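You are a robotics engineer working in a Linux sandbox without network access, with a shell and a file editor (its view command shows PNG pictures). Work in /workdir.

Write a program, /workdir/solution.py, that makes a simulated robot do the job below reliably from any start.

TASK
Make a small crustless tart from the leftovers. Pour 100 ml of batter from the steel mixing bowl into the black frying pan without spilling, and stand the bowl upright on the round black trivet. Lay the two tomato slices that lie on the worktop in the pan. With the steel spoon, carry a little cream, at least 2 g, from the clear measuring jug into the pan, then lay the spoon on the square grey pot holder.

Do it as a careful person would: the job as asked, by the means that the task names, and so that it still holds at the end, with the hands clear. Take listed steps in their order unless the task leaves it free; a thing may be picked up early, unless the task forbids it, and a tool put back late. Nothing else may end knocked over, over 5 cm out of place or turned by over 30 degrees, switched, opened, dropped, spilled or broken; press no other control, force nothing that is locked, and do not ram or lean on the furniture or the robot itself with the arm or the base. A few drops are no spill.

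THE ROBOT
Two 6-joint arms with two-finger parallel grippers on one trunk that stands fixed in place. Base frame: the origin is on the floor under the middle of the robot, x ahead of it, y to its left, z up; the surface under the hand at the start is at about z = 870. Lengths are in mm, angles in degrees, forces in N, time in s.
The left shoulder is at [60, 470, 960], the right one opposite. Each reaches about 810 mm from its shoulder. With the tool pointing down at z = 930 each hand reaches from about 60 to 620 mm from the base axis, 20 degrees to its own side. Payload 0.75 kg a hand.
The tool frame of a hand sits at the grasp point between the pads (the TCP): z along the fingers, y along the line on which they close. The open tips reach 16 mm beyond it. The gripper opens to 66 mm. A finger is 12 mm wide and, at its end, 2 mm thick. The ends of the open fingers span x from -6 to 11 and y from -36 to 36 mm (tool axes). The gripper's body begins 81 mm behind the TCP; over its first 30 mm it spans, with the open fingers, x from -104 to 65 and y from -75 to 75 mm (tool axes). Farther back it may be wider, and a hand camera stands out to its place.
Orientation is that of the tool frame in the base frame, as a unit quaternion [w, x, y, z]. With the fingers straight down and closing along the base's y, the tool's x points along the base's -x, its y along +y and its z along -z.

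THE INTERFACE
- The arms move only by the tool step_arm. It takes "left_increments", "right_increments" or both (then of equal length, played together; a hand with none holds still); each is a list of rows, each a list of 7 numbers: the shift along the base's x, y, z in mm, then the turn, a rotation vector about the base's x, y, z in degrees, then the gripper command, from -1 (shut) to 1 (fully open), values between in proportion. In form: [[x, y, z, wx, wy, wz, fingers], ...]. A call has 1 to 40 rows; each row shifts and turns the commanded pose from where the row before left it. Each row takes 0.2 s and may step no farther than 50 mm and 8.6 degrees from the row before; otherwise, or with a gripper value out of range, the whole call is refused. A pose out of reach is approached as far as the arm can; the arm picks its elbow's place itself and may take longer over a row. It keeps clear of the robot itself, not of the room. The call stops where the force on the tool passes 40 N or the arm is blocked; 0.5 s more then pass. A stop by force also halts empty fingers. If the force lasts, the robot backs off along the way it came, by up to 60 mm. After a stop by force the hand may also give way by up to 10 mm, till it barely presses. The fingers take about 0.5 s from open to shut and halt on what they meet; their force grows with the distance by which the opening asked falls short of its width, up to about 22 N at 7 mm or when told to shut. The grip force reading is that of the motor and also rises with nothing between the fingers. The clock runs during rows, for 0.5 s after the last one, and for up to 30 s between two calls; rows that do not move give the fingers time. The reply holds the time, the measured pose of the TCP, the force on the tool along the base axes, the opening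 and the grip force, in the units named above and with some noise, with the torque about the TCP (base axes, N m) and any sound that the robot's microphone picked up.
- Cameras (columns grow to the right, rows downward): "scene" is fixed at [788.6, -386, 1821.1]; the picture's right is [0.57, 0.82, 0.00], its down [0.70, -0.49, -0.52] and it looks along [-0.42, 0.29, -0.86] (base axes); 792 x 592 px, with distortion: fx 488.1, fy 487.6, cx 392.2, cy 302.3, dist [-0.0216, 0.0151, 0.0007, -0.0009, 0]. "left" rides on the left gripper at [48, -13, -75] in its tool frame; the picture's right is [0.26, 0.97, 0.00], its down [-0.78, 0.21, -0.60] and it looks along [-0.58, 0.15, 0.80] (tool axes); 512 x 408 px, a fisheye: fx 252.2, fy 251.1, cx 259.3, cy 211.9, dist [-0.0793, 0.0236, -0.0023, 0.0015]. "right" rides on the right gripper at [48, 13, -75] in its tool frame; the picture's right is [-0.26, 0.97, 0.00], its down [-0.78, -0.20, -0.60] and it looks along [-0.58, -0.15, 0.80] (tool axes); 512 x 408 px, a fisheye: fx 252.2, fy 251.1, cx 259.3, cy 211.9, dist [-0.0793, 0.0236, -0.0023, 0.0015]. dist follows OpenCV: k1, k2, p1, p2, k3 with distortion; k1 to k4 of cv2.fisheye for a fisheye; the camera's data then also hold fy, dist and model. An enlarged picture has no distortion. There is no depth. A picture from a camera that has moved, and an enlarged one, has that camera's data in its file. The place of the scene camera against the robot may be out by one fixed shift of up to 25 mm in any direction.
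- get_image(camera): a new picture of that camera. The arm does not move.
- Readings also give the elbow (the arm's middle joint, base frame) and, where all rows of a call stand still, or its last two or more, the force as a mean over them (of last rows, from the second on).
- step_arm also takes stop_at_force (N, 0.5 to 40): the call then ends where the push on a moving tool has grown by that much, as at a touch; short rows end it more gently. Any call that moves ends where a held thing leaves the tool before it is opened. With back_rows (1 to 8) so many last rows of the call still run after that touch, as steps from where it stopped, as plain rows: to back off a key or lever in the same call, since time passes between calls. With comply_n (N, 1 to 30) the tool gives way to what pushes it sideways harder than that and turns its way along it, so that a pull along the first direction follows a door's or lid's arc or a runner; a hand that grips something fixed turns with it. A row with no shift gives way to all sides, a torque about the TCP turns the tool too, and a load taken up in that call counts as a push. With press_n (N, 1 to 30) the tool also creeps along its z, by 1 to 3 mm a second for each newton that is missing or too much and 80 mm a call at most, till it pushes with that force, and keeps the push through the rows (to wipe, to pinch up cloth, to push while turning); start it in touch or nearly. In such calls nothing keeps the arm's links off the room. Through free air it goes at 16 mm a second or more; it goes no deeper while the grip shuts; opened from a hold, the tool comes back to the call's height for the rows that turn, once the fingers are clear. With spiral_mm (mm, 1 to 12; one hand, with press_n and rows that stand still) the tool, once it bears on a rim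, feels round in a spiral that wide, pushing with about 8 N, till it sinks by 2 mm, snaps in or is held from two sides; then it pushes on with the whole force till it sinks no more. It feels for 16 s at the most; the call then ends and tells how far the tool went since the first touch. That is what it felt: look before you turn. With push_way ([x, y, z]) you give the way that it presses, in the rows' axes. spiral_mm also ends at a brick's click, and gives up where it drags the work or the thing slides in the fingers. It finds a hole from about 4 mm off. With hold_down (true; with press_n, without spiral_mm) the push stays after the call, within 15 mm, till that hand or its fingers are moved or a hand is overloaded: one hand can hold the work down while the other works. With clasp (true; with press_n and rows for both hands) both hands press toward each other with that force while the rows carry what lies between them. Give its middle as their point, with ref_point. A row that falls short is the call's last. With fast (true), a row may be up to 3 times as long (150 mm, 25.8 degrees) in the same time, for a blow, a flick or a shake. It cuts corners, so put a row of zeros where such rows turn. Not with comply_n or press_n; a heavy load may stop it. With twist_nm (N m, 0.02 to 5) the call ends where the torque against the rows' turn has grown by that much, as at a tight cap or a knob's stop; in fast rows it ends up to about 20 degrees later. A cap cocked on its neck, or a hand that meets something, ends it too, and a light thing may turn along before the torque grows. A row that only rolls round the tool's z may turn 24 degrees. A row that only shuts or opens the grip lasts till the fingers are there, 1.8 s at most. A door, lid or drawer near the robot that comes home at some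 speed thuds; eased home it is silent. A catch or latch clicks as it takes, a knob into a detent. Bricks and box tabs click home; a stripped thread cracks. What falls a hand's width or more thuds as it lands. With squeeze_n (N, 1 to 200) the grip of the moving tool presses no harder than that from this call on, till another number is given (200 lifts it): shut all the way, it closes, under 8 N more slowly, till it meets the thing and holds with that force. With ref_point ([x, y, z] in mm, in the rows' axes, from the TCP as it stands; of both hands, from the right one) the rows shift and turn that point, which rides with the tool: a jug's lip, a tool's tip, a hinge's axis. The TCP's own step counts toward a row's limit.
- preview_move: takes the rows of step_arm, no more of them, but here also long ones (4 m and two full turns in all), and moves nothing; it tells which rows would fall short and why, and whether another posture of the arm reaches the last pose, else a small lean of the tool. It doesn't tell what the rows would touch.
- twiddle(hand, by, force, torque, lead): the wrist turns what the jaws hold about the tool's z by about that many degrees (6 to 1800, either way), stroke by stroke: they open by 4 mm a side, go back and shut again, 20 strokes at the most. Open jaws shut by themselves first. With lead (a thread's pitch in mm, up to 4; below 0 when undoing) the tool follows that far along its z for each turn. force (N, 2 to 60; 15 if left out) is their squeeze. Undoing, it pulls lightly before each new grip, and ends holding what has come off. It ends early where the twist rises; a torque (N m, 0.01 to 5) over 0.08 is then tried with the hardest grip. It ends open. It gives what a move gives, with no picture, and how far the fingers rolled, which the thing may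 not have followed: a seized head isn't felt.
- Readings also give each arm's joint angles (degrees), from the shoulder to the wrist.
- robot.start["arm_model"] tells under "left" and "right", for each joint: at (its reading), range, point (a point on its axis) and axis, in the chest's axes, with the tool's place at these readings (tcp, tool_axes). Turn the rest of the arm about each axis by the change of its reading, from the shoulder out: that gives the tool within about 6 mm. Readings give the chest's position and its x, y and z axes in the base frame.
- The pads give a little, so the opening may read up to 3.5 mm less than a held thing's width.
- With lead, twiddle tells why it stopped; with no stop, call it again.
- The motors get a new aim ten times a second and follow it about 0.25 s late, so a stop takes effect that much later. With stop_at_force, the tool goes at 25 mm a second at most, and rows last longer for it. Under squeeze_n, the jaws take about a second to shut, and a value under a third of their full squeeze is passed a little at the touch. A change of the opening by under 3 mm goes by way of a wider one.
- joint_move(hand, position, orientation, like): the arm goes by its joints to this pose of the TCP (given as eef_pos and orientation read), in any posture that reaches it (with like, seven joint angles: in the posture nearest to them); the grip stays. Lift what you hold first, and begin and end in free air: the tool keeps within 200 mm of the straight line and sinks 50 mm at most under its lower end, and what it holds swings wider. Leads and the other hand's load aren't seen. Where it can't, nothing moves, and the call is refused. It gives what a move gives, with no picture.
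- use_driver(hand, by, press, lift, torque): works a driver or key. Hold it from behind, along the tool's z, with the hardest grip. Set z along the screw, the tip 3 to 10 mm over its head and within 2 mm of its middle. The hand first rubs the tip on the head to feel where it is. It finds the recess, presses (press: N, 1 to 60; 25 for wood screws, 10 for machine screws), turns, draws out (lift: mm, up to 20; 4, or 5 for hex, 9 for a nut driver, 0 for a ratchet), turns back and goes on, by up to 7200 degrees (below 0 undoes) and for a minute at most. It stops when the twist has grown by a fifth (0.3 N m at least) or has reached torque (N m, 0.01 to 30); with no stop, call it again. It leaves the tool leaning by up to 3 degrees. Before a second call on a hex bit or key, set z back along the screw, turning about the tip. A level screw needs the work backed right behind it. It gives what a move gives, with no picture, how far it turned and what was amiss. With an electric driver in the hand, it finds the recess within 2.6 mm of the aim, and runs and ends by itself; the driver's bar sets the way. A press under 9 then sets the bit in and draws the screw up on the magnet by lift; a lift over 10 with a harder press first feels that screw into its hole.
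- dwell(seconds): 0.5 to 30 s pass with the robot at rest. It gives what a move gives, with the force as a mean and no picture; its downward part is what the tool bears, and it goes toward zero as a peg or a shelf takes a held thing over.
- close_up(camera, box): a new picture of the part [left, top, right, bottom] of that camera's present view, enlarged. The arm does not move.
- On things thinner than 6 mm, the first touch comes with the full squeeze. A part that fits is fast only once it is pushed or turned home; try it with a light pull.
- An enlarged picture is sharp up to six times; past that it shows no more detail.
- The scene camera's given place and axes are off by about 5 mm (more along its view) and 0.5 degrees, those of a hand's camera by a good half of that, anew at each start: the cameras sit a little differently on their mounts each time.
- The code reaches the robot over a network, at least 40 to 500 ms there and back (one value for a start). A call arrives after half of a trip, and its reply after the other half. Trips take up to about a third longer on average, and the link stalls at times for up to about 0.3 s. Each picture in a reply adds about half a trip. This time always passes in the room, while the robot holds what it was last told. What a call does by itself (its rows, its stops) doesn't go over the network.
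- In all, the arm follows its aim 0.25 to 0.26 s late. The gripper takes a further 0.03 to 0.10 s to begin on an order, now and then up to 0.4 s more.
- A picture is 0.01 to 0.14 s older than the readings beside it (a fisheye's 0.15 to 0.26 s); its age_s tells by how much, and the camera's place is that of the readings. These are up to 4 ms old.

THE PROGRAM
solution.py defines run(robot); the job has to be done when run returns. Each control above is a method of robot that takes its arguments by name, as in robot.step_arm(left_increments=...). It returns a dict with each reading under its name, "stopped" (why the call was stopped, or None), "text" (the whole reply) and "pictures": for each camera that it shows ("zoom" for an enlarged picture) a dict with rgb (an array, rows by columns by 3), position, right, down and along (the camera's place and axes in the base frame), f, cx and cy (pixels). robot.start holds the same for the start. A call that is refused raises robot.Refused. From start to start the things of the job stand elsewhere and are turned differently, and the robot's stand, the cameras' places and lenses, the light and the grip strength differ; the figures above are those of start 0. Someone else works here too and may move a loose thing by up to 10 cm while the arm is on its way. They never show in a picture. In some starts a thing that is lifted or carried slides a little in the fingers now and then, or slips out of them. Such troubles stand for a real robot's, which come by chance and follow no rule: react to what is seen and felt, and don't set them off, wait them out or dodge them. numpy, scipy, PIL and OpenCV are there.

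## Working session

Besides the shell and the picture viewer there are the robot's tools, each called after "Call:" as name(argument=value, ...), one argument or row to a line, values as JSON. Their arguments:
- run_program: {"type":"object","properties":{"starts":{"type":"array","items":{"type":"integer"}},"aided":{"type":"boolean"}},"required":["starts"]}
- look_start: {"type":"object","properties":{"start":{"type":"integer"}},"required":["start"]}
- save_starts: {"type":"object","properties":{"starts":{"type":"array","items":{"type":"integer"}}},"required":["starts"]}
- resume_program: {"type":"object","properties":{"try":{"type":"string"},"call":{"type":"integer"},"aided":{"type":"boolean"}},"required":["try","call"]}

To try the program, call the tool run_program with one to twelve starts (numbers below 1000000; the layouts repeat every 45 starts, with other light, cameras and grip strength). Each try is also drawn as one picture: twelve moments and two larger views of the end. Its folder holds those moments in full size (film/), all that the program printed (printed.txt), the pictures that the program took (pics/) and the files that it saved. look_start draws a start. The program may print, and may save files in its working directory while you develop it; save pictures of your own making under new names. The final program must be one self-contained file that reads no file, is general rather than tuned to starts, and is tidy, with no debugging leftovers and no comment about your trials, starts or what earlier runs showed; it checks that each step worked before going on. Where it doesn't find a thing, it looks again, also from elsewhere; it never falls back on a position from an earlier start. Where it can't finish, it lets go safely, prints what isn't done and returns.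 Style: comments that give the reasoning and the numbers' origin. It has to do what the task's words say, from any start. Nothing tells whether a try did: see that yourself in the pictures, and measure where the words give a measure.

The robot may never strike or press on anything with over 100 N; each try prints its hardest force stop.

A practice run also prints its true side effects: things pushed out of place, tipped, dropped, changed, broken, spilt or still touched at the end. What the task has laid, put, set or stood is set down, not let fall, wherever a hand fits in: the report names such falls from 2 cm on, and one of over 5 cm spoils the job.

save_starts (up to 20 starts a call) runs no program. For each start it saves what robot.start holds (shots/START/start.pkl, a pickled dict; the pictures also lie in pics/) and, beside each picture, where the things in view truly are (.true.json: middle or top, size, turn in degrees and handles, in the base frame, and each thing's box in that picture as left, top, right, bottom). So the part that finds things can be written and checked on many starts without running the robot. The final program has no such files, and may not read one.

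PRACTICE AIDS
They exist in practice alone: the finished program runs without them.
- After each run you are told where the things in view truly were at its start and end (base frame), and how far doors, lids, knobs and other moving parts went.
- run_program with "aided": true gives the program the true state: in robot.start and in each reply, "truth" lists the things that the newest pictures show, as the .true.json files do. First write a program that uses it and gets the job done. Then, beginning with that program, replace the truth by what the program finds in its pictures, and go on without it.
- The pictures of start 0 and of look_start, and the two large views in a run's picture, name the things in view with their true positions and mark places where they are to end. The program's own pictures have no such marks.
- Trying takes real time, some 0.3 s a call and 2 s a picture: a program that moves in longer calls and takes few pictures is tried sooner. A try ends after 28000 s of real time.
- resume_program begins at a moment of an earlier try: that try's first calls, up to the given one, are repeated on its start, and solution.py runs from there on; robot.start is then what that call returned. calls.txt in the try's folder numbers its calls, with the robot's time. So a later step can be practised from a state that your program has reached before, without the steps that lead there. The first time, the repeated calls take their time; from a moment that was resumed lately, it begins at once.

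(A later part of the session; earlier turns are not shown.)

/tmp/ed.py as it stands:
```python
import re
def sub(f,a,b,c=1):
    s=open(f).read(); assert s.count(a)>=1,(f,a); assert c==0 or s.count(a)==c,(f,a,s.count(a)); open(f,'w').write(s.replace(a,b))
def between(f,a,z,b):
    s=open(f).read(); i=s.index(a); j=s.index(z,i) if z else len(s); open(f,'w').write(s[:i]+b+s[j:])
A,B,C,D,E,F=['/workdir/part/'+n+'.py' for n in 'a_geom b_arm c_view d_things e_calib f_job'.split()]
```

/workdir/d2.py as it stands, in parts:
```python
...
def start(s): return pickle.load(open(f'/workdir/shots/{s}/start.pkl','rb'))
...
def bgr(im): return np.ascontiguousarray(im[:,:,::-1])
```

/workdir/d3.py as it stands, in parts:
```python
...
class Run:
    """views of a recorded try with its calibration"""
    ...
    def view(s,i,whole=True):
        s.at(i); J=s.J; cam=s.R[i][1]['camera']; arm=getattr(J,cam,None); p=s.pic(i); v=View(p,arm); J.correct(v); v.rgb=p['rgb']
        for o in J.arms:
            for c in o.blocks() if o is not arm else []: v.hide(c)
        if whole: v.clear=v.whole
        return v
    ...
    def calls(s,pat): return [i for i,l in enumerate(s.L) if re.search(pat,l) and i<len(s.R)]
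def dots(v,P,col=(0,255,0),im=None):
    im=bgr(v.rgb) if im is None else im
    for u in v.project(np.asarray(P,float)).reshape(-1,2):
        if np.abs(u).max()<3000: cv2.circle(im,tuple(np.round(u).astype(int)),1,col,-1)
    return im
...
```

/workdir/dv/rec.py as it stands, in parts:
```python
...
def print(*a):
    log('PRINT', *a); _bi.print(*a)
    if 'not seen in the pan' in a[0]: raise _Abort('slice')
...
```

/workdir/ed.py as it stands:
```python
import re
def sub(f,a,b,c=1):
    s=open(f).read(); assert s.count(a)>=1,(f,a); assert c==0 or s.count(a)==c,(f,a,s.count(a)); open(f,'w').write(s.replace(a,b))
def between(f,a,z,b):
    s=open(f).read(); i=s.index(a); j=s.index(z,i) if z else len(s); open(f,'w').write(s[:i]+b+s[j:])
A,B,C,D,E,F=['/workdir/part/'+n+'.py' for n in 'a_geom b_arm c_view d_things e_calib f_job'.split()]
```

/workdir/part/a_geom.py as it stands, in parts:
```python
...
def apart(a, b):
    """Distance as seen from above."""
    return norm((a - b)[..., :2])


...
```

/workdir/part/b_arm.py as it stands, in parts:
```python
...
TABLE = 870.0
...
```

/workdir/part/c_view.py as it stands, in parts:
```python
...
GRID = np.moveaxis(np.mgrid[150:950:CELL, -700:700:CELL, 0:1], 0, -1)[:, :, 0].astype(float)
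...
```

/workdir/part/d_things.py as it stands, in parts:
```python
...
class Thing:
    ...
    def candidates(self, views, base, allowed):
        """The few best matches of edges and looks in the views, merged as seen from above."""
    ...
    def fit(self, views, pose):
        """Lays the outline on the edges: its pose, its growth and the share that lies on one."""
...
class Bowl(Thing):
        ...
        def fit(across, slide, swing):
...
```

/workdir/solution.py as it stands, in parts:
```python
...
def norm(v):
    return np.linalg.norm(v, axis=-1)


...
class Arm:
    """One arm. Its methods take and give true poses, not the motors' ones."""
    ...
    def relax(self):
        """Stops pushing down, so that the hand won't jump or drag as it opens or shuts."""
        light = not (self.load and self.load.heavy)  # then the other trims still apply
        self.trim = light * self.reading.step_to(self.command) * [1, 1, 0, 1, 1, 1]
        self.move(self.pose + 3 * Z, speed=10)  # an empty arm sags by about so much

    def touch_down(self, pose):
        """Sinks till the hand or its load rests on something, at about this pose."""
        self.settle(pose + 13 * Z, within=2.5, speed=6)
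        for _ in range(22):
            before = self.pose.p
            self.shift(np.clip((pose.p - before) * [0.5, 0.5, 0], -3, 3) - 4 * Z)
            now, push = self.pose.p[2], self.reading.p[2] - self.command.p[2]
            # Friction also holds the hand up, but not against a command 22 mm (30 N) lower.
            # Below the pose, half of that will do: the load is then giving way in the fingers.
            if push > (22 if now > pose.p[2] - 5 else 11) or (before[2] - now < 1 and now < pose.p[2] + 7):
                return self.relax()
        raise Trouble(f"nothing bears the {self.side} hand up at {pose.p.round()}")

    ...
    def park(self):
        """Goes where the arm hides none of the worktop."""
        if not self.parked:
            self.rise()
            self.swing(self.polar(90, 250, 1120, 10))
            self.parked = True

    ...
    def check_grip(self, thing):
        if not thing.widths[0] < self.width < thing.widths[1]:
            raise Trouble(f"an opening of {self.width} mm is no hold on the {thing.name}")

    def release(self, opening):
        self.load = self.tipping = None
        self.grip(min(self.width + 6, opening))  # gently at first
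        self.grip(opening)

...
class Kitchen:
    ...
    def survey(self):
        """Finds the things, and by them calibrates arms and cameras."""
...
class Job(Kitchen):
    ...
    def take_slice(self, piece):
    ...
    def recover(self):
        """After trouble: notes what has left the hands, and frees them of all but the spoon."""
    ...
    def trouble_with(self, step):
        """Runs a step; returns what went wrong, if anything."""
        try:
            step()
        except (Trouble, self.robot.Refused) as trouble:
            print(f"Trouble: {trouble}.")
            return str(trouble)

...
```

```bash
cd /workdir; cat part/d_things.py part/e_calib.py
```

```text
def robust_solve(slopes, miss, noise, spread, state=0):
    """Least squares that ignores outliers and keeps the state within its spread."""
    change = np.zeros(len(spread))
    for _ in range(10):
        weighted = slopes.T / (noise ** 2 + (miss - slopes @ change) ** 2)
        change = np.linalg.solve(weighted @ slopes + np.diag(spread ** -2.0),
                                 weighted @ miss - state / spread ** 2)
    return change


# ---------------------------------------------------------------------------
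# The things, and how they are found
# ---------------------------------------------------------------------------

def circle(radius, z=0, count=None):
    count = count or max(24, int(0.7 * radius))
    return radius * way(np.linspace(0, 360, count, endpoint=False)) + Z * z


def rings(*radii):
    return np.vstack([circle(radius, count=20) for radius in radii])


def rounded_square(half, z):
    points = circle(1, count=48)
    return half * points / (np.abs(points) ** 5).sum(1, keepdims=True) ** 0.2 + Z * z


def spoon_outline():
    """As it lies: x runs from the handle's end to the tip, and the handle is arched."""
    x = np.r_[-131, -128, -122:50:15, 54, 58, 66:126:10, 126, 131, 134]
    half = np.interp(x, [-131, -128, -122, -80, 35, 54], [2, 6, 8.5, 8.5, 4, 5])
    half = np.where(x > 54, 29 * np.sqrt(np.maximum(1 - ((x - 94) / 40.5) ** 2, 0)), half)
    side = np.column_stack([x, -half, np.interp(x, [-131, 20, 54, 134], [2, 21, 14, 15])])
    return np.vstack([side, side[::-1] * [1, -1, 1]])


def slipped(pose, tool, slip):
    """A pose after a slip, in tool axes, about where the fingers bear on the bowl's rim."""
    return pose.turned(tool.R @ slip[3:6], tool.back(30).p) + tool.R @ slip[:3]


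def stacked(traces, moves):
    """The slopes and misses of several traced edges, and how many points lie on each edge."""
    slopes = [np.einsum("ni,nij->nj", gain, move[found]) for (found, _, gain), move in zip(traces, moves)]
    misses = [miss for _, miss, _ in traces]
    return np.vstack(slopes), np.concatenate(misses), [(np.abs(miss) < 1.2).sum() for miss in misses]


class Thing:
    """A thing's shape and looks; `pose` is where it stands, once that is known.

    `outline` goes round the thing's top, anticlockwise. `looks` rates tones from 0 to 1,
    and must hold on each of the `patches`. `contrast` is how the tones fall across the
    outline. `least` is the score from which a match counts. `widths` are the least and the
    most that the fingers' opening reads while they hold it.
    """

    skirt = 0  # on the camera's side, the visible edge lies this much lower
    turns = (0,)  # the headings to try
    slack = 0.1  # how unsure the size is
    heavy, squeeze = False, 200  # 200 N stands for the gripper's full force
    lift = 120  # carried so high, it clears the pan even if it hangs askew
    pose = None

    def __init__(self):
        self.tangents = unit(np.roll(self.outline, -1, 0) - np.roll(self.outline, 1, 0))
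        self.outward = unit(np.cross(self.tangents, Z))
        self.radius, self.height = self.outline[:, 1].max(), self.outline[:, 2].mean()

    def grow(self, growth):
        self.outline, self.radius = self.outline + growth * self.outward, self.radius + growth

    def posts(self):
        """Upright cylinders that enclose it: the middle of the top, and the radius."""
        return [(self.pose @ (Z * self.height), self.radius)]

    def trace(self, view, pose, reach):
        """View.trace for the outline: points, misses, slopes for shift and growth, share in view."""
        points, outward = pose @ self.outline, self.outward @ pose.R.T
        near = ((view.camera.p - points) * outward).sum(1) > 0
        points = points - np.outer(near * self.skirt, Z)
        shown = sample(view.clear, view.project(points)).mean()
        found, miss, gain = view.trace(points, outward, np.array(self.contrast), reach)
        points = points[found]
        growing = (gain * unit((points - pose.p) * [1, 1, 0])).sum(1)
        return points, miss, gain, growing, shown

    def candidates(self, views, base, allowed):
        """The few best matches of edges and looks in the views, merged as seen from above."""
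        pad = int(norm(self.outline[:, :2]).max() + 20) // CELL
        window = tuple(slice(max(i.min() - pad, 0), i.max() + pad) for i in np.nonzero(allowed))
        grid, level, merged, total = GRID[window], base + self.height, 0, 0
        for view in views:
            tones, clear = view.plan(level, grid)
            field, strength = edge_field(tones, clear.astype(np.float32), 0.03, 0.7)
            looks = self.looks(*np.moveaxis(tones, 2, 0), cv2.blur(strength, (7, 7)))
            sight = view.camera.p - grid - Z * level
            weight = clear * (300 * sight[..., 2] / norm(sight) ** 2) ** 4  # near and steep is best
            merged = merged + weight * np.stack([looks, *np.moveaxis(field, 2, 0)])
            total = total + weight
        rows, columns = total.shape
        looks, cosines, sines, seen = (np.pad(np.float32(image), pad)
                                       for image in (*merged / (total + 1e-12), total > 0))

        def mean_at(image, points, weights=1):
            cells = np.round(points[:, :2] / CELL).astype(int) + pad
            weights = np.broadcast_to(np.float32(weights) / len(cells), len(cells))
            return sum(w * image[i:i + rows, j:j + columns] for (i, j), w in zip(cells, weights))

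        best, turned = np.zeros((2, rows, columns))
        for turn in self.turns:
            R = spin(Z * turn).T
            outline, (nx, ny, _) = self.outline @ R, (self.outward @ R).T
            score = mean_at(cosines, outline, nx * nx - ny * ny) + mean_at(sines, outline, 2 * nx * ny)
            score *= np.min([mean_at(looks, patch @ R) for patch in self.patches], 0)
            score *= 1 - mean_at(looks, (self.outline + 14 * self.outward)[::2] @ R)
            score *= allowed[window] / np.maximum(mean_at(seen, outline[::3]), 0.5) ** 1.5
            turned[score > best] = turn
            best = np.maximum(best, score)
        for _ in range(3):
            cell = np.unravel_index(best.argmax(), best.shape)
            yield Pose(grid[cell] + Z * base, spin(Z * turned[cell])), best[cell]
            best[norm(grid - grid[cell]) < 20 + self.radius / 2] = 0

    def fit(self, views, pose):
        """Lays the outline on the edges: its pose, its growth and the share that lies on one."""
        spread = np.array([3, 3, self.slack, 2 if len(self.turns) > 1 else 1e-6])
        for reach in (6, 4, 4):
            points, miss, gain, growing, shown = zip(*(self.trace(v, pose, reach) for v in views))
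            points, miss, gain, growing = map(np.concatenate, (points, miss, gain, growing))
            turning = np.radians(np.cross(points - pose.p, gain)[:, 2])
            slopes = np.column_stack([gain[:, :2], growing, turning])
            x, y, growth, turn = change = robust_solve(slopes, miss, 1.0, spread)
            pose = pose.stepped(np.array([x, y, 0, 0, 0, turn]))
        on_edge = (np.abs(miss - slopes @ change) < 1.2).sum() / len(self.outline)
        return pose, growth, on_edge / max(sum(shown), 0.3)

    def match(self, views, allowed, base):
        """The best match in the allowed cells: its score, pose and growth."""
        matches = []
        for pose, score in self.candidates(views, base, allowed):
            pose, growth, on_edge = self.fit(views, pose)
            matches.append((score * on_edge, pose, growth))
        return max(matches, key=lambda match: match[0])

    def find(self, views, allowed, base=TABLE):
        """Looks for the thing in the allowed cells and notes its pose if it is there."""
        if not allowed.any():
            return False
        score, pose, growth = self.match(views, allowed, base)
        if score > self.least:
            self.pose = pose
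            if self.slack > 1:
                self.grow(growth)
        return score > self.least


# Looks are rated against the blue worktop. Anything colourless is warmer than it by 0.25 or
# more; only what is truly red gets past 0.3 in red; `busy` is the strength of edges.

class Bowl(Thing):
    name, least, contrast = "mixing bowl", 0.14, (0.5, 0.5, 0)
    outline, patches = circle(110.4, 104.6), [rings(50, 80, 105)]
    heavy, widths = True, (5, 14.5)
    # The holding hand's camera sees both edges of the rim by the fingers, and the flat bottom.
    RIM = np.array([110.4 * way(np.linspace(-42, 28, 80)) + 104.6 * Z,
                    103.4 * way(np.linspace(-25, 28, 80)) + 101.2 * Z])
    BOTTOM = circle(48, 4, count=80)
    # Low down, where the batter lies, the bowl is a cone: this wide at this height, where
    # it holds so many ml, and widening by so much for each mm.
    RADIUS, HEIGHT, VOLUME, FLARE = 55.0, 11.2, 52.0, 1.07

    def looks(self, light, warm, red, busy):
        return ramp(warm, 0.1, 0.25) * ramp(light, 0.1, 0.4) * ramp(red, 0.3, 0.2)

    def pool(self, pose, radius, rays):
        """The edge of the level batter in a bowl that leans a little."""
        rise = -(rays @ pose.R[2]) / pose.R[2, 2]
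        edge = radius * (rays + np.outer(rise, Z)) / (1 - self.FLARE * rise)[:, None]
        return pose @ (edge + Z * (self.HEIGHT + (radius - self.RADIUS) / self.FLARE))

    def gauge(self, view):
        """The ml of batter and the bowl's pose, from the camera of the hand that holds it.

        The pool's radius tells the volume, and the rim tells how far away the pool is.
        """
        tool, pose, rays = view.arm.pose, view.arm.held, circle(1, count=80)

        def edges(state):
            now = slipped(pose, tool, state)
            return np.array([self.pool(now, state[6], rays), *(now @ self.RIM)])

        # The steel mirrors the pool, so search for the pool before following any edge.
        trials = np.mgrid[-30:31:2, -30:31:2, 45:76].reshape(3, -1).T
        pools = pose @ (16 * Z) + (trials * [1, 1, 0])[:, None] + trials[:, 2, None, None] * rays
        pool = pools[view.support(pools[:, ::3], np.cross(Z, rays[::3])).mean(1).argmax()]
        pool = pool.mean(0) + (pool - pool.mean(0)) @ spin(Z * pose.heading).T
        outward = unit(np.array([rays, *self.RIM]) * [1, 1, 0]) @ pose.R.T
        seen, seen_miss, seen_gain = view.trace(pool, outward[0], None, 4)
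        # The bowl can swing about the fingers and slide along them, but hardly across.
        spread = np.array([1, 2, 8, 4, 6, 6, 1e3])

        def fit(across, slide, swing):
            state = np.array([0, across, slide, 0, swing, 0, self.RADIUS])
            for reach in (0, 0, 12, 10, 8, 5, 3, 3):
                lines = edges(state)
                moves = np.stack([edges(state + 0.1 * e) - lines for e in np.eye(7)], -1) / 0.1
                if reach:
                    traces = [view.trace(line, out, None, min(reach, most))
                              for line, out, most in zip(lines, outward, (4, 12, 12))]
                else:  # first lay the pool where it was found
                    traces = [(seen, seen_miss + (seen_gain * (pool - lines[0])[seen]).sum(1), seen_gain)]
                slopes, misses, counts = stacked(traces, moves)
                state += robust_solve(slopes, misses, reach / 4 or 10, spread, state * (reach > 0))
            return counts, state

        starts = block((0, 3.5, -3.5), (0, 8, -8), (0, 7, -7))
        counts, state = max((fit(*start) for start in starts), key=lambda result: np.prod(result[0]))
        if min(counts) < 27:  # a third of each edge
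            return None, pose
        cone = np.pi * (state[6] ** 3 - self.RADIUS ** 3) / (3 * self.FLARE)
        return self.VOLUME + cone / 1000, slipped(pose, tool, state)

    def follow(self, view, pose):
        """The tilted bowl's pose near this one, from its bottom and rim; None if they aren't seen."""
        tool, edges = view.arm.pose, np.array([self.BOTTOM, *self.RIM])
        outward = unit(edges * [1, 1, 0]) @ pose.R.T
        # The bottom's place tells the swing, all but the twist about the line to it from the fingers.
        lever = tool.R.T @ (pose.p - tool.back(30).p)
        shifts = np.mgrid[-30:31:1.5, -30:31:1.5].reshape(2, -1).T @ [X, unit(np.cross(X, lever))]
        bottoms = pose @ edges[0, ::2] + (shifts @ tool.R.T)[:, None]
        shift = shifts[view.support(bottoms, np.cross(pose.z, outward[0, ::2])).mean(1).argmax()]
        swing = np.degrees(np.cross(lever, shift)) / (lever @ lever)

        def fit(twist):
            state = np.r_[0, 0, 0, swing + twist * unit(lever)]
            for reach in (12, 10, 6, 4, 3, 3):
                lines = slipped(pose, tool, state) @ edges
                moves = np.stack([slipped(pose, tool, state + 0.1 * e) @ edges - lines for e in np.eye(6)], -1)
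                traces = [view.trace(line, out, None, min(reach, most))
                          for line, out, most in zip(lines, outward, (5, 12, 12))]
                slopes, misses, counts = stacked(traces, moves / 0.1)
                state += robust_solve(slopes, misses, reach / 4, np.array([0.05, 1, 0.5, 10, 10, 10]), state)
            return counts, state

        counts, state = max(map(fit, (0, 3, -3)), key=lambda result: np.prod(result[0]))
        return slipped(pose, tool, state) if min(counts) > 16 else None  # a fifth of each edge


class Pan(Thing):
    name, least, contrast = "frying pan", 0.14, (-0.3, 1, 0)
    outline, patches = circle(139.9, 48.5), [rings(124, 132)]
    FLOOR = TABLE + 5

    @staticmethod
    def wall(height):
        """The radius that is free at a height above its floor."""
        return np.interp(height, [0, 44, 48, 49], [104, 137, 137, 300])

    def looks(self, light, warm, red, busy):
        return ramp(warm, 0.08, 0.2) * ramp(light, 0.5, 0.25) * ramp(red, 0.3, 0.2)


class Trivet(Thing):
    name, least, contrast = "trivet", 0.09, (0, 1, 0)
    outline, patches = circle(89.7, 15.6), [rings(40, 65)]
    TOP = TABLE + 18

    def looks(self, light, warm, red, busy):
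        return ramp(busy, 0.04, 0.1) * ramp(light, 0.5, 0.25)


class Slice(Thing):
    name, least, contrast, skirt, slack = "tomato slice", 0.15, (0, 0, 1), 4, 3
    outline, patches = circle(22.7, 6.4), [rings(8, 16)]
    squeeze, widths = 7, (30, 54)  # it is soft

    def looks(self, light, warm, red, busy):
        return ramp(red, 0.15, 0.35)


class Holder(Thing):
    name, least, contrast, turns = "pot holder", 0.16, (0.3, 1, 0), range(0, 90, 10)
    outline, patches = rounded_square(81, 8), [rings(35, 65)]
    TOP = TABLE + 12

    def looks(self, light, warm, red, busy):
        return ramp(warm, 0.1, 0.2) * ramp(light, 0.1, 0.3) * ramp(red, 0.3, 0.2)


class Spoon(Thing):
    name, least, contrast, turns = "spoon", 0.07, (0.1, 1, 0), range(0, 360, 3)
    outline = spoon_outline()
    patches = [np.outer(range(-110, 50, 10), X), circle(17, count=12) + 94 * X]
    widths = 1, 14
    TIP, BOTTOM, ARCH = np.array([[134, 0, 15], [102, 0, 0], [18, 0, 19]], float)

    def looks(self, light, warm, red, busy):
        return ramp(warm, 0.12, 0.27) * ramp(busy, 0.03, 0.08) * ramp(red, 0.3, 0.2)

    def posts(self):
        return [(point, 3) for point in self.pose @ self.outline]

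    def track(self, views, pose, pivot, spread):
        """Its pose near this one, within a spread about a pivot in its own axes; and the score."""
        random = np.random.default_rng(0)
        trials = random.normal(size=(4000, 6))
        for shrink in (0.3, 0.15, 0.07, 0):
            steps = trials * spread
            turns = np.swapaxes(spin(steps[:, 3:]), 1, 2)
            points = pose @ ((self.outline - pivot) @ turns + pivot + steps[:, None, :3])
            tangents = self.tangents @ turns @ pose.R.T
            scores = sum(view.support(points, tangents).mean(1) for view in views)
            order = np.argsort(0.01 * (trials ** 2).sum(1) - scores)[:30]
            trials = np.repeat(trials[order], 30, 0) + shrink * random.normal(size=(900, 6))
        shift, turn = steps[order[0]].reshape(2, 3)
        # The roll hardly shows in so thin a thing, and is left out.
        return pose @ (Pose().turned(turn * [0, 1, 1], pivot) + shift), scores[order[0]] / len(views)

    def whiteness(self, view, pose):
        """How bright the brightest 11 mm of its hollow are; a glint or a droplet is smaller."""
        hollow = np.moveaxis(np.mgrid[72:125, -22:23, 4:5], 0, -1)[:, :, 0]
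        light = cv2.erode(sample(view.light, view.project(pose @ hollow)), np.ones((11, 11)))
        return light[norm((hollow - [98, 0, 4]) / [17, 11, 1]) < 1].max()


class Jug(Thing):
    """The jug is clear, so it is found by the cream in it. Its x points to its handle."""

    name, least, contrast, skirt = "measuring jug", 0.22, (0.5, 0, 0), 63
    outline, patches = circle(52.2, 67.6), [rings(27, 44)]
    heavy, lift, widths = True, 18, (1.5, 8)

    def looks(self, light, warm, red, busy):
        return ramp(light, 0.4, 0.7) * ramp(red, 0.3, 0.2)

    def posts(self):
        return [(self.pose @ [0, 0, 145], 60), (self.pose @ [84, 0, 143], 20)]

    def match(self, views, allowed, base):
        score, pose, growth = super().match(views, allowed, base)
        if len(views) > 4:
            return score, Pose(pose.p, spin(Z * self.handle(views, pose.p))), growth
        if self.pose is None:
            return score, pose, growth
        # A few views don't show the handle: they can only tell that the jug is still there.
        return score * (apart(pose.p, self.pose.p) < 12), Pose(pose.p, self.pose.R), growth

    def handle(self, views, place):
        """The heading at which edges run along the handle's bar, its top and its root."""
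        lines = [np.linspace((r, y, 45), (r, y, 125), 10) for r in (90, 100) for y in (-9, 9)]
        lines += [np.linspace((64, y, 140), (95, y, 140), 6) for y in (-10, 10)]
        lines += [np.linspace((56, 23 * s, 145), (68, 5 * s, 145), 4) for s in (-1, 1)]
        tangents = np.vstack([unit(np.gradient(line, axis=0)) for line in lines])
        headings = np.arange(0, 360, 2)
        turns = np.swapaxes(spin(np.outer(headings, Z)), 1, 2)
        points = place + np.vstack(lines) @ turns
        return headings[sum(view.support(points, tangents @ turns).mean(1) for view in views).argmax()]


# ---------------------------------------------------------------------------
# The kitchen: what the robot knows of itself and of the things
# ---------------------------------------------------------------------------

# Poses for Arm.polar from which a hand sees its half of the worktop. They turn each
# joint widely, so that the error of each reading shows in the pictures.
LOOKOUTS = [(40, 330, 1200, 35, 0, 0), (25, 400, 1110, 20, 0, -30), (20, 420, 1130, 20, 30, 30),
            (30, 520, 1100, 20, 15, 70), (45, 540, 1100, 25, 0, -50), (65, 450, 1130, 25, -30, -30)]


class Kitchen:
    def __init__(self, robot):
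        self.robot, self.readings = robot, dict(robot.start)
        self.right, self.left = self.arms = [Arm(robot, self.readings, s) for s in ("right", "left")]
        self.scene_error = STILL  # from the scene camera's given pose to its true one
        self.bowl, self.pan, self.trivet, self.jug = Bowl(), Pan(), Trivet(), Jug()
        self.slices, self.holder, self.spoon = [Slice(), Slice()], Holder(), Spoon()
        self.round_things = [self.bowl, self.pan, self.trivet, self.jug, *self.slices]
        self.things = [*self.round_things, self.holder, self.spoon]

    def wait(self, seconds):
        self.readings.update(self.robot.dwell(seconds=seconds))

    def standing(self, but=None):
        """The things that stand at a known place."""
        return [t for t in self.things if t.pose and t not in (but, self.left.load, self.right.load)]

    def clearance(self, points, but=None):
        """The least gap between the points and the things."""
        return min((np.maximum(apart(points, top) - radius, points[:, 2] - top[2]).min()
                    for thing in self.standing(but) for top, radius in thing.posts()), default=np.inf)

    def correct(self, view):
        """Puts the view's camera where it truly is; returns that pose's slopes."""
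        arm = view.arm
        if arm is None:
            view.camera = view.given.stepped(self.scene_error)
            return np.eye(6)
        tool, slopes = arm.chain.forward(view.q + arm.offsets)
        tool = tool @ arm.chain.forward(view.q)[0].inverse() @ view.tool
        view.camera = tool @ (view.tool.inverse() @ view.given).stepped(arm.mount)
        slopes[:3] += np.radians(np.cross(slopes[3:].T, view.camera.p - tool.p)).T
        return np.hstack([slopes, np.kron(np.eye(2), tool.R)])

    def look(self, arm=None, whole=False):
        """A view from a hand or the scene camera; unless whole, less the arms and their loads."""
        camera = arm.side if arm else "scene"
        if arm and not whole:  # its picture is a quarter of a second older than its pose
            self.wait(0.5)
        reply = self.robot.get_image(camera=camera)
        self.readings.update(reply)
        view = View(reply["pictures"][camera], arm)
        self.correct(view)
        for other in self.arms:
            for corners in other.blocks() if other is not arm else []:
                view.hide(corners)
            if other.load:
                outline = other.load.outline[::4]
                view.hide(other.held @ np.vstack([1.08 * outline, outline * [0.7, 0.7, 0]]))
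        if whole:
            view.clear = view.whole
        return view

    def look_closely(self, point):
        """An enlarged view round a point, from the scene camera."""
        picture = self.robot.start["pictures"]["scene"]
        size = np.array(picture["rgb"].shape[1::-1])
        middle = np.clip(View(picture).project(point), 50, size - 50)
        reply = self.robot.close_up(camera="scene", box=[int(n) for n in (*middle - 50, *middle + 50)])
        view = View(reply["pictures"]["zoom"])
        self.correct(view)
        return view

    def look_round(self, arm):
        other = self.left if arm is self.right else self.right
        views = []
        arm.rise()
        for lookout in LOOKOUTS if other.parked else LOOKOUTS[:4]:  # the last two are in the middle
            arm.swing(arm.polar(*lookout))
            views.append(self.look(arm))
        arm.park()
        return views

    def cells(self, thing):
        """Where a thing may be: within reach of the arm that needs it, and not in another."""
        arms = [self.left] if thing in (self.jug, self.holder, self.spoon) else self.arms
        reach = 680 if thing in (self.holder, self.spoon, *self.slices) else 830
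        allowed = np.any([apart(GRID, arm.shoulder) < reach for arm in arms], 0) & (GRID[..., 0] > 220)
        for other in self.standing(thing):
            if other.pose.p[2] < TABLE + 3 and other.radius > thing.radius / 2:  # else it may be on this thing
                allowed &= apart(GRID, other.pose.p) > other.radius + thing.radius / 2
        return allowed

    def spot(self, thing, views):
        """Finds a thing again within the 100 mm by which someone may have moved it."""
        return thing.pose and thing.find(views, self.cells(thing) & (apart(GRID, thing.pose.p) < 130))

    def moved(self, thing, *arms):
        """Whether a thing is now seen elsewhere. If it has stayed, a hand may well hide it."""
        before = thing.pose.p
        return self.spot(thing, [self.look(a) for a in (None, *arms)]) and apart(thing.pose.p, before) > 12

    def locate(self, thing, *arms):
        """Finds a thing from where the cameras are, or else from elsewhere."""
        if self.spot(thing, [self.look(arm) for arm in (None, *arms)]):
            return
        views = []
        for arm in sorted(self.arms, key=lambda a: apart(a.shoulder, (thing.pose or Pose()).p)):
            if not arm.load:
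                views += self.look_round(arm) + [self.look()]
                if self.spot(thing, views) or thing.find(views, self.cells(thing)):
                    return
        raise Trouble(f"the {thing.name} can't be found")

    def survey(self):
        """Finds the things, and by them calibrates arms and cameras."""
        for thing in self.things:
            thing.pose = None
        for arm in self.arms:
            arm.park()
        views = self.look_round(self.right) + self.look_round(self.left) + [self.look()]
        marks = [thing for thing in self.round_things if thing.find(views[-1:], self.cells(thing))]
        if len(marks) < 3 or self.calibrate(views, marks) < 0.4:
            raise Trouble("the cameras don't agree on where the things are")
        for thing in self.things:
            if not self.spot(thing, views):
                thing.pose = None
                thing.find(views, self.cells(thing))

    def calibrate(self, views, marks):
        """Adjusts cameras, joint offsets and marks till the marks' outlines lie on their edges.

        Returns the share of outline points that do so, for the hand where it is smaller.
        """
        # The unknowns with their likely sizes: the scene camera's pose; each arm's joint
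        # offsets and camera mount; each mark's place and growth; the play in each view.
        sizes = {None: [15] * 3 + [0.5] * 3}
        sizes.update({arm: [1, 0.6, 0.6, 3, 1.5, 2] + [2] * 3 + [0.3] * 3 for arm in self.arms})
        sizes.update({mark: [50, 50, mark.slack] for mark in marks})
        sizes.update({view: [0.5] * 3 + [0.1] * 3 for view in views})
        spread, ends = np.concatenate([*sizes.values()]), np.cumsum([*map(len, sizes.values())])
        of = {key: slice(end - len(sizes[key]), end) for key, end in zip(sizes, ends)}
        state, first = np.zeros(len(spread)), {mark: (mark.pose, mark.radius) for mark in marks}

        def apply():
            self.scene_error = state[of[None]].copy()
            for arm in self.arms:
                arm.offsets, arm.mount = state[of[arm]].reshape(2, 6).copy()
            for mark, (pose, radius) in first.items():
                x, y, growth = state[of[mark]]
                mark.pose = pose + [x, y, 0]
                mark.grow(radius + growth - mark.radius)

        # A joint that is 6 degrees off shifts a hand's picture by about 30 pixels.
        for reach in (32, 32, 24, 16, 12, 8, 6, 4, 3, 3):
            apply()
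            rows, misses, counts = [], [], {arm: np.full(2, 1e-6) for arm in (None, *self.arms)}
            for view in views:
                slopes = np.zeros((6, len(state)))
                slopes[:, of[view.arm]], slopes[:, of[view]] = self.correct(view), np.eye(6)
                view.camera = view.camera.stepped(state[of[view]])
                for mark in marks:
                    points, miss, gain, growing, shown = mark.trace(
                        view, mark.pose, reach if view.arm else min(reach, 4))
                    row = -np.hstack([gain, np.radians(np.cross(points - view.camera.p, gain))]) @ slopes
                    row[:, of[mark]] = np.column_stack([gain[:, :2], growing])
                    rows.append(row)
                    misses.append(miss)
                    counts[view.arm] += (np.abs(miss) < 1.2).sum(), shown * len(mark.outline)
            state += robust_solve(np.vstack(rows), np.concatenate(misses), reach / 4, spread, state)
        apply()
        return min(np.divide(*counts[arm]) for arm in self.arms)
```

```bash
cd /workdir; cat part/c_view.py; cat > t47.py <<'E'
from d3 import *
ims=[]
for d in ['046_start234','046_start256']:
    r=Run(d); n=r.calls(r"take_bowl/locate/look \['scene")[0]; v=r.view(n,False); m=r.calls(r"approach/locate/look \['right")[0]; w=r.view(m,False)
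    ims.append(np.hstack([bgr(v.rgb)[120:528,:],bgr(w.rgb)]))
cv2.imwrite('/tmp/a.png',np.vstack(ims))
E
python t47.py
```

```text
# ---------------------------------------------------------------------------
# Pictures
# ---------------------------------------------------------------------------

CELL = 3  # the worktop within the arms' reach is searched in cells of this size
GRID = np.moveaxis(np.mgrid[150:950:CELL, -700:700:CELL, 0:1], 0, -1)[:, :, 0].astype(float)
LIGHT, WARM, RED = range(3)  # the tones: brightness, red over blue, red over green


def sample(image, pixels):
    """The image's values at an array of pixels; 0 outside it."""
    grid = pixels.astype(np.float32).reshape(-1, pixels.shape[-2], 2)
    values = cv2.remap(image, grid, None, cv2.INTER_LINEAR)
    return values.reshape(pixels.shape[:-1] + image.shape[2:])


def ramp(value, zero, one):
    return np.clip((value - zero) / (one - zero), 0, 1)


def edge_field(tones, clear, faint, blur):
    """Edge normals at twice their angle, so that light-dark equals dark-light; and strengths."""
    a, b = np.gradient(tones * np.float32([1, 2, 0]), axis=(0, 1)) * cv2.erode(clear, None)[..., None]
    power = (a * a + b * b).sum(2)
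    field = np.dstack([(a * a - b * b).sum(2), (2 * a * b).sum(2)]) / (power + faint ** 2)[..., None]
    return cv2.GaussianBlur(field, (0, 0), blur), np.sqrt(power)


class View:
    """A picture and its camera. `given` is the camera as read, `camera` as it is."""

    def __init__(self, picture, arm=None):
        R = np.column_stack([picture[k] for k in ("right", "down", "along")])
        self.given = Pose(picture["position"], Rotation.from_matrix(R).as_matrix())
        self.camera = self.given
        self.focal = np.array([picture["f"], picture.get("fy", picture["f"])])
        self.centre = np.array([picture["cx"], picture["cy"]])
        self.fisheye = picture.get("model") == "fisheye"
        self.dist = picture.get("dist", np.zeros(5))
        # In logarithms, exposure and colour cast are mere offsets.
        rgb = np.log(cv2.GaussianBlur(picture["rgb"].astype(np.float32), (0, 0), 0.8) + 15)
        self.light = rgb.mean(2)
        self.tones = np.dstack([self.light, rgb[..., 0] - rgb[..., 2], rgb[..., 0] - rgb[..., 1]])
        self.clear = np.zeros(rgb.shape[:2], np.float32)
        self.clear[2:-2, 2:-2] = 1
        if self.fisheye:  # the lens's image circle
            rows, columns = np.indices(self.clear.shape)
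            self.clear[norm(np.dstack([columns, rows]) - self.centre) > 0.99 * self.focal[0]] = 0
        self.whole, self.arm = self.clear.copy(), arm
        if arm:
            self.q, self.tool = arm.q, arm.reading
            for finger in hand_blocks(arm.width)[:2]:
                self.hide(self.tool @ finger)
        # Tones count from the worktop's, which is the bluer half of what lies at its level.
        tones, clear = self.plan(TABLE, GRID[::6, ::6])
        tones = tones[clear] if clear.any() else np.zeros((1, 3), np.float32)
        self.tones -= np.median(tones[tones[:, WARM] <= np.median(tones[:, WARM])], 0)

    def hide(self, corners):
        """Leaves out the part of the picture that a convex body covers."""
        points = np.linspace(corners[:, None], corners[None], 6).reshape(-1, 3)
        points = points[unit(points - self.camera.p) @ self.camera.z > 0.1]  # those in front
        if len(points):
            pixels = np.clip(self.project(points), -1e4, 1e4).astype(np.int32)
            cv2.fillConvexPoly(self.clear, cv2.convexHull(pixels), 0)

    def project(self, points):
        x, y, z = np.moveaxis(self.camera.inverse() @ points, -1, 0)
        k = self.dist
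        if self.fisheye:
            r = np.hypot(x, y) + 1e-9
            t = np.arctan2(r, z)
            gain = t / r * np.polyval([*k[3::-1], 1], t * t)
            u, v = x * gain, y * gain
        else:
            x, y = x / np.maximum(z, 1), y / np.maximum(z, 1)
            r2 = x * x + y * y
            gain = np.polyval([k[4], k[1], k[0], 1], r2)
            u = x * gain + 2 * k[2] * x * y + k[3] * (r2 + 2 * x * x)
            v = y * gain + 2 * k[3] * x * y + k[2] * (r2 + 2 * y * y)
        return np.stack([u, v], -1) * self.focal + self.centre

    def plan(self, z, grid):
        """The tones as seen from above at one level, and where they can be seen."""
        pixels = self.project(grid + Z * z)
        return sample(self.tones, pixels), sample(self.clear, pixels) > 0.99

    def trace(self, points, outward, contrast, reach):
        """Looks for the edge within `reach` pixels of each outline point.

        Returns which points have one, how many pixels farther out it lies, and how
        many pixels each point goes outward for a millimetre along x, y and z.
        """
        pixels = self.project(points)
        slopes = np.stack([self.project(points + e) - pixels for e in np.eye(3)], 1)
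        along = np.einsum("ni,nij->nj", np.cross(Z, outward), slopes)
        across = unit(along[:, ::-1] * [1, -1])
        across *= np.sign(np.einsum("ni,nij,nj->n", outward, slopes, across))[:, None]
        steps = np.arange(-reach - 1, reach + 1.1, 0.25)
        line = pixels[:, None] + across[:, None] * steps[:, None]
        tones = np.mean([sample(self.tones, line + s * unit(along)[:, None]) for s in (-2, 0, 2)], 0)
        fall = tones[:, :-8] - tones[:, 8:]  # over two pixels
        # From afar only the thing's own contrast counts; close by, the sharpest edge.
        strength = norm(fall * [1, 2, 0]) if contrast is None or reach <= 4 else fall @ contrast
        best = strength.argmax(1)
        found = (strength.max(1) > 0.06) & (best > 0) & (best < fall.shape[1] - 1)
        found &= sample(self.clear, line).min(1) > 0.99
        return found, steps[best + 4][found], np.einsum("nij,nj->ni", slopes, across)[found]

    def support(self, points, tangents):
        """How well the picture's edges run along these bits of line, from -1 to 1."""
        pixels = self.project(points)
        u, v = np.moveaxis(unit(self.project(points + tangents) - pixels), -1, 0)
        edges = sample(edge_field(self.tones, self.clear, 0.015, 1.2)[0], pixels)
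        return edges[..., 0] * (u * u - v * v) - edges[..., 1] * 2 * u * v
```

View /tmp/a.png

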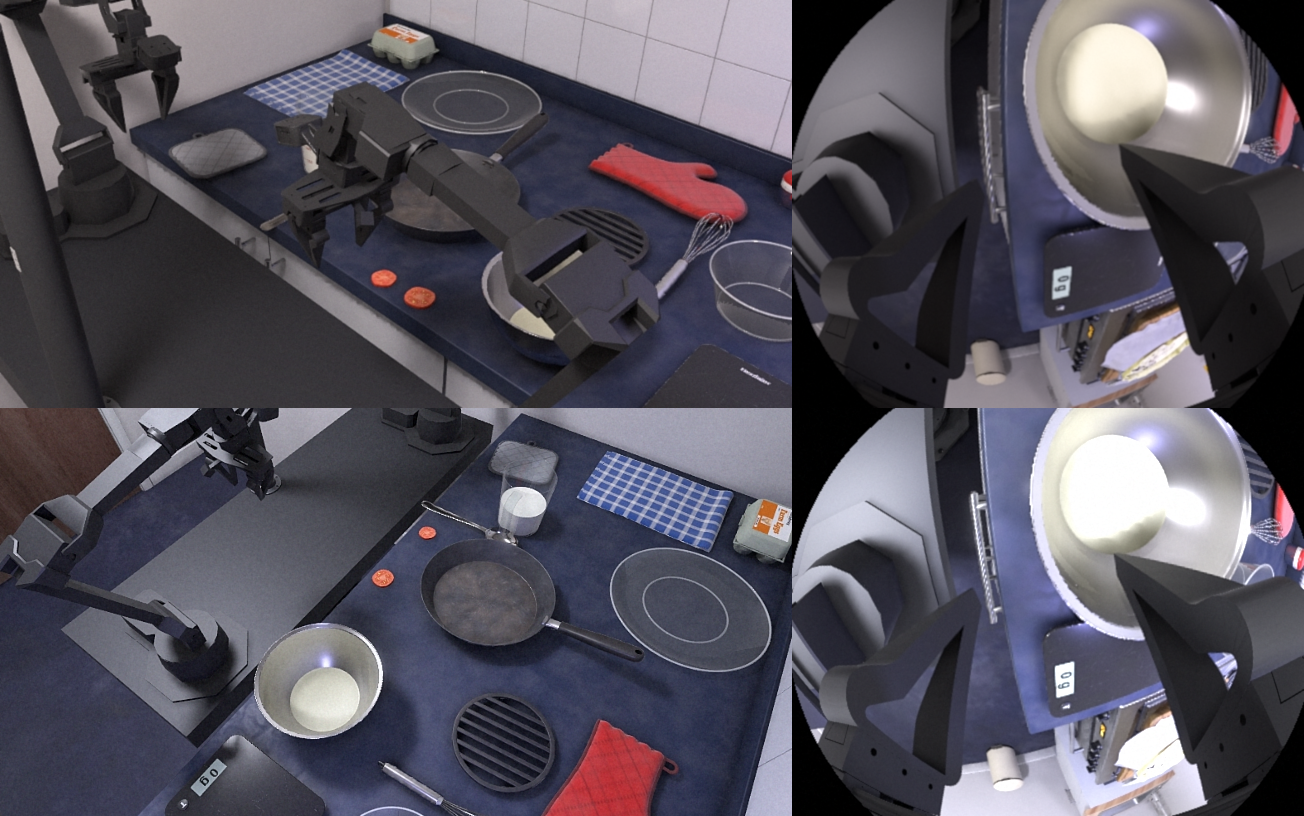

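```bash
cd /workdir; sed -n 40,58p runs/046_start234/log.txt | cut -c1-250; grep -h CALIB runs/046_start*/log.txt | cut -c1-200; cat > t47.py <<'E'
from d3 import *
import glob
for f in sorted(glob.glob('shots/*/start.pkl')):
    pass
P=[pickle.load(open(f,'rb'))['pictures']['scene']['position'] for f in sorted(glob.glob('shots/*/start.pkl'))]
P=np.round(P).astype(int); print(sorted(map(tuple,P.tolist())))
ims=[]
for d in ['046_start234','046_start256']:
    r=Run(d); n=r.calls(r"take_bowl/locate/look \['scene")[0]; v=r.view(n,False); m=r.calls(r"approach/locate/look \['right")[0]; w=r.view(m,False)
    print(v.camera.p, r.J.right.pose.p, r.J.readings['right_elbow'])
    J=r.J; b=J.bowl
    for views in ([v],[w],[r.view(m-2,False),w]):
        for pose,score in b.candidates(views,TABLE,apart(GRID,np.array([345,-378,0]))<130):
            p,g,e=b.fit(views,pose); print(len(views),pose.p,round(score,2),p.p,round(e,2)); break
    a=dots(v,p@b.outline); a[v.clear<.5]//=2; c=dots(w,p@b.outline); c[w.clear<.5]//=2
    ims.append(np.hstack([a[120:528],c]))
cv2.imwrite('/tmp/a.png',np.vstack(ims))
E
python t47.py
```

```text
#40 t63.1/100 survey/look_round/park/swing l12 [ 61.8 218.8 1124.7] lag -2,1,-5 F 1,-12,8 w66.1
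#41 t/103 survey/look ['scene']
FIND bowl v1 0.07 NO [838.7 457.1] g0.0
FIND pan v1 0.15 [851.6 216.8] g0.0
FIND trivet v1 0.18 [ 615.8 -273.3] g-0.0
FIND jug v1 0.06 NO [240.5 413.2] g-0.0
FIND slice v1 0.94 [277.4 -75.5] g-0.8
FIND slice v1 0.90 [ 283.6 -152.1] g3.1
CALIB 0.54 marks 4 [ 32.2 -20.2 -26.7 -0.8 -0.5 2.1] [-1. 0.3 0.5 1.7 1.1 0. ] [ 0.2 0.5 -0.5 1.3 1.9 -0.5]
FIND bowl v13 0.25 [ 343.8 -379.8] g-0.0
FIND pan v13 0.14 NO [801.1 190. ] g0.2
FIND pan v13 0.21 [483.1 -31.8] g-0.2
FIND trivet v13 0.46 [ 596.6 -288.2] g-0.1
FIND jug v13 0.12 NO [445.6 228. ] g0.1
HANDLE -94/None
FIND slice v13 0.86 [ 263.7 -107.7] g0.0
FIND slice v13 0.72 [ 271.8 -181.2] g-0.0
FIND holder v13 0.06 NO [241.4 666.7] g-0.0
FIND spoon v13 0.05 NO [348.5 138.8] g-0.0
CALIB 0.78 marks 6 [-0.4 4.1 -7.8 0.2 0.5 0. ] [-1.6 -0.1 -0.2 4. 1. 0.6] [-0.5 0.2 0.1 1.6 -0.5 0.5]
CALIB 0.79 marks 6 [ -3.5 6.1 -11. 0. 0.2 -0.4] [ 0.4 0.4 -0.1 -1.8 1.8 0.2] [ 0.4 0.1 -0.1 -0.4 0.1 0.4]
CALIB 0.82 marks 6 [ 17.2 19.8 -13. -0. 0.2 -0. ] [ 0. -0.3 0.5 1.3 -2.3 -0.3] [ 0.9 0.4 -0.5 -3.3 -0.5 1.4]
CALIB 0.54 marks 4 [ 32.2 -20.2 -26.7 -0.8 -0.5 2.1] [-1. 0.3 0.5 1.7 1.1 0. ] [ 0.2 0.5 -0.5 1.3 1.9 -0.5]
CALIB 0.79 marks 6 [ 6.7 13.4 -13.2 -0.5 0. 0. ] [ 0.6 0.1 -0.2 -1.3 -1.9 0.1] [ 0. 0.1 -0.3 -1. -0.9 1.8]
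CALIB 0.81 marks 6 [ 7.1 5.5 -4.1 0.5 0.3 0.2] [ 1.4 0.2 0.1 -3.2 -2.9 -2.2] [ 0.2 0.3 -0.3 -1.4 -0.6 -1.7]
CALIB 0.81 marks 6 [ 2.1 -3.6 -12.2 -0.5 0.3 -0.2] [-0.4 -0.1 0.1 0.9 0.7 -1.7] [-0.2 0.2 -0.2 1.2 0.4 1.5]
CALIB 0.81 marks 6 [ 8. 9.2 -12. 0.2 0.1 -0.1] [-0.5 -0.1 0.2 2.1 -0.7 -2. ] [ 2.1 0.3 -0.3 -5.8 -0.9 0.8]
CALIB 0.77 marks 6 [ -4.7 -5.1 -16. -0.2 0.6 0.6] [ 0.4 0.3 0.2 -0.9 0.1 -0.8] [-1.1 0.4 -0.2 3.6 0.7 -0.4]
CALIB 0.80 marks 6 [ -5.2 -6.5 -19.1 -0.4 1. -0.3] [-1.7 -0.1 0.3 3.6 1.4 -2.3] [-1.1 0.2 -0.4 3.6 0.5 -0.9]
CALIB 0.80 marks 6 [12.7 -1.3 -9.3 -0.2 0.3 0.2] [ 1.1 0.1 -0.1 -3. -0.1 -1. ] [-1. 0.1 -0.4 2.9 0.5 0.2]
CALIB 0.80 marks 6 [-11.8 -2.9 -13.6 -0.5 1.2 -0.8] [-1.4 -0.4 0.2 3.1 1.2 1.2] [ 0.4 0.3 -0.1 0.2 -1. -2. ]
[(202, -1123, 1752), (296, -875, 1966), (302, -647, 1735), (322, -1011, 1927), (339, -1390, 2038), (411, -793, 1586), (468, -628, 1741), (478, -800, 2046), (483, -726, 1741), (491, -993, 1827), (595, -851, 2072), (599, -621, 1807), (612, -556, 1782), (627, -833, 2102), (629, -532, 1773), (649, -640, 1783), (671, -489, 1835), (683, -523, 1798), (688, -534, 1848), (690, -454, 1810), (698, -814, 2022), (703, -576, 1825), (721, -673, 1746), (734, -469, 1810), (739, -613, 1659), (740, -541, 1803), (746, -485, 1808), (755, -616, 1737), (762, -584, 1739), (774, -731, 1639), (779, -486, 1806), (784, -521, 1821), (789, -386, 1821), (794, -638, 1686), (801, -708, 2112), (823, -617, 1693), (829, 518, 1859), (838, -433, 1822), (846, -399, 1844), (848, -485, 1782), (852, -626, 1667), (852, -443, 1765), (859, -589, 2127), (862, -697, 1564), (864, -468, 1777), (866, -336, 1821), (878, -590, 1593), (881, -352, 1836), (882, -732, 2078), (883, -442, 1749), (887, -476, 1732), (887, -369, 1839), (888, -566, 1772), (888, -463, 1772), (890, -533, 1685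), (890, -531, 1725), (895, -326, 1860), (910, -399, 1810), (915, -751, 1537), (953, -545, 1735)]
[-411.8 -827.6 1684.6] [ 226.9 -416.8 1023.1] [-116.0, -530.0, 1203.0]
1 [ 468. -367.  870.] 0.01 [ 460.3 -374.1  870. ] 0.22
1 [ 330. -358.  870.] 0.21 [ 327.9 -358.4  870. ] 0.35
2 [ 342. -370.  870.] 0.32 [ 338.7 -373.2  870. ] 0.2
[ 698.7 -650.8 1735. ] [ 235.9 -433.8 1023.9] [-116.2, -512.9, 1206.9]
1 [ 354. -406.  870.] 0.67 [ 355.5 -408.   870. ] 0.86
1 [ 354. -409.  870.] 0.23 [ 353.1 -407.7  870. ] 0.9
2 [ 354. -406.  870.] 0.6 [ 353.7 -408.1  870. ] 0.87
```

View /tmp/a.png

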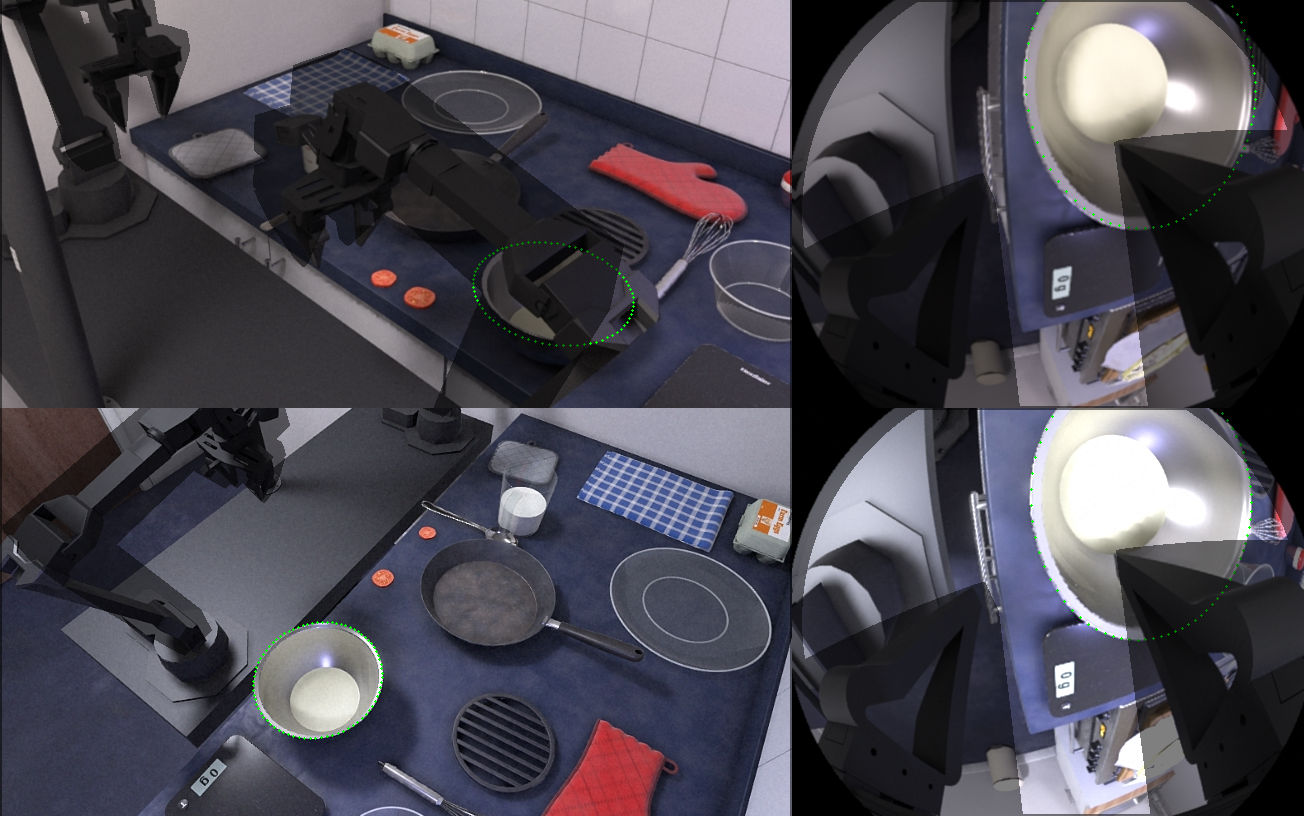

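```bash
cd /workdir; cat > e1.py <<'E'
from ed import *
sub(B,'''        """Stops pushing down, so that the hand won't jump or drag as it opens or shuts."""
        light = not (self.load and self.load.heavy)  # then the other trims still apply
''','''        """Stops pushing down, so that the hand won't jump as it lets go of its load."""
        light = not self.load.heavy  # then the other trims still apply
''')
sub(B,'''                return self.relax()
''','''                # Bare fingertips have to stay down, so they only take back the last two steps.
                return self.relax() if self.load else self.shift(8 * Z)
''')
E
python e1.py; cat > dv/sl.py <<'E'


def _do(self):
    self.survey()
    shift = Arm.shift
    for k, back in ((0, 8), (1, 8), (0, 3)):
        piece = self.slices[k]
        Arm.shift = lambda s, v, **kw: shift(s, back * Z if norm(v - 8 * Z) < 1e-9 else v, **kw)
        def one():
            arm = self.take_slice(piece)
            arm.shift(45 * Z, speed=10)
            print('TAKE', k, back, arm.width)
            arm.check_grip(piece)
            if back == 8:
                arm.shift(-47 * Z, speed=10); arm.release(60); arm.park()
        if self.trouble_with(one): self.recover()
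Job.do = _do
E
cat build.py; python build.py dv/rec.py dv/sl.py; tail -22 solution.py
```

```text
import sys,glob
files=[a for a in sys.argv[1:] if a.startswith('part/')] or sorted(glob.glob('part/*.py'))
files+=[a for a in sys.argv[1:] if not a.startswith('part/')]
open('solution.py','w').write(''.join(open(f).read() for f in files))
    global _J
    _J = Job(Rec(robot, save))
    try: _J.do()
    except _Abort as e: _bi.print('ABORT', e)
    except Exception: log('CRASH', _tb.format_exc()); raise


def _do(self):
    self.survey()
    shift = Arm.shift
    for k, back in ((0, 8), (1, 8), (0, 3)):
        piece = self.slices[k]
        Arm.shift = lambda s, v, **kw: shift(s, back * Z if norm(v - 8 * Z) < 1e-9 else v, **kw)
        def one():
            arm = self.take_slice(piece)
            arm.shift(45 * Z, speed=10)
            print('TAKE', k, back, arm.width)
            arm.check_grip(piece)
            if back == 8:
                arm.shift(-47 * Z, speed=10); arm.release(60); arm.park()
        if self.trouble_with(one): self.recover()
Job.do = _do
```

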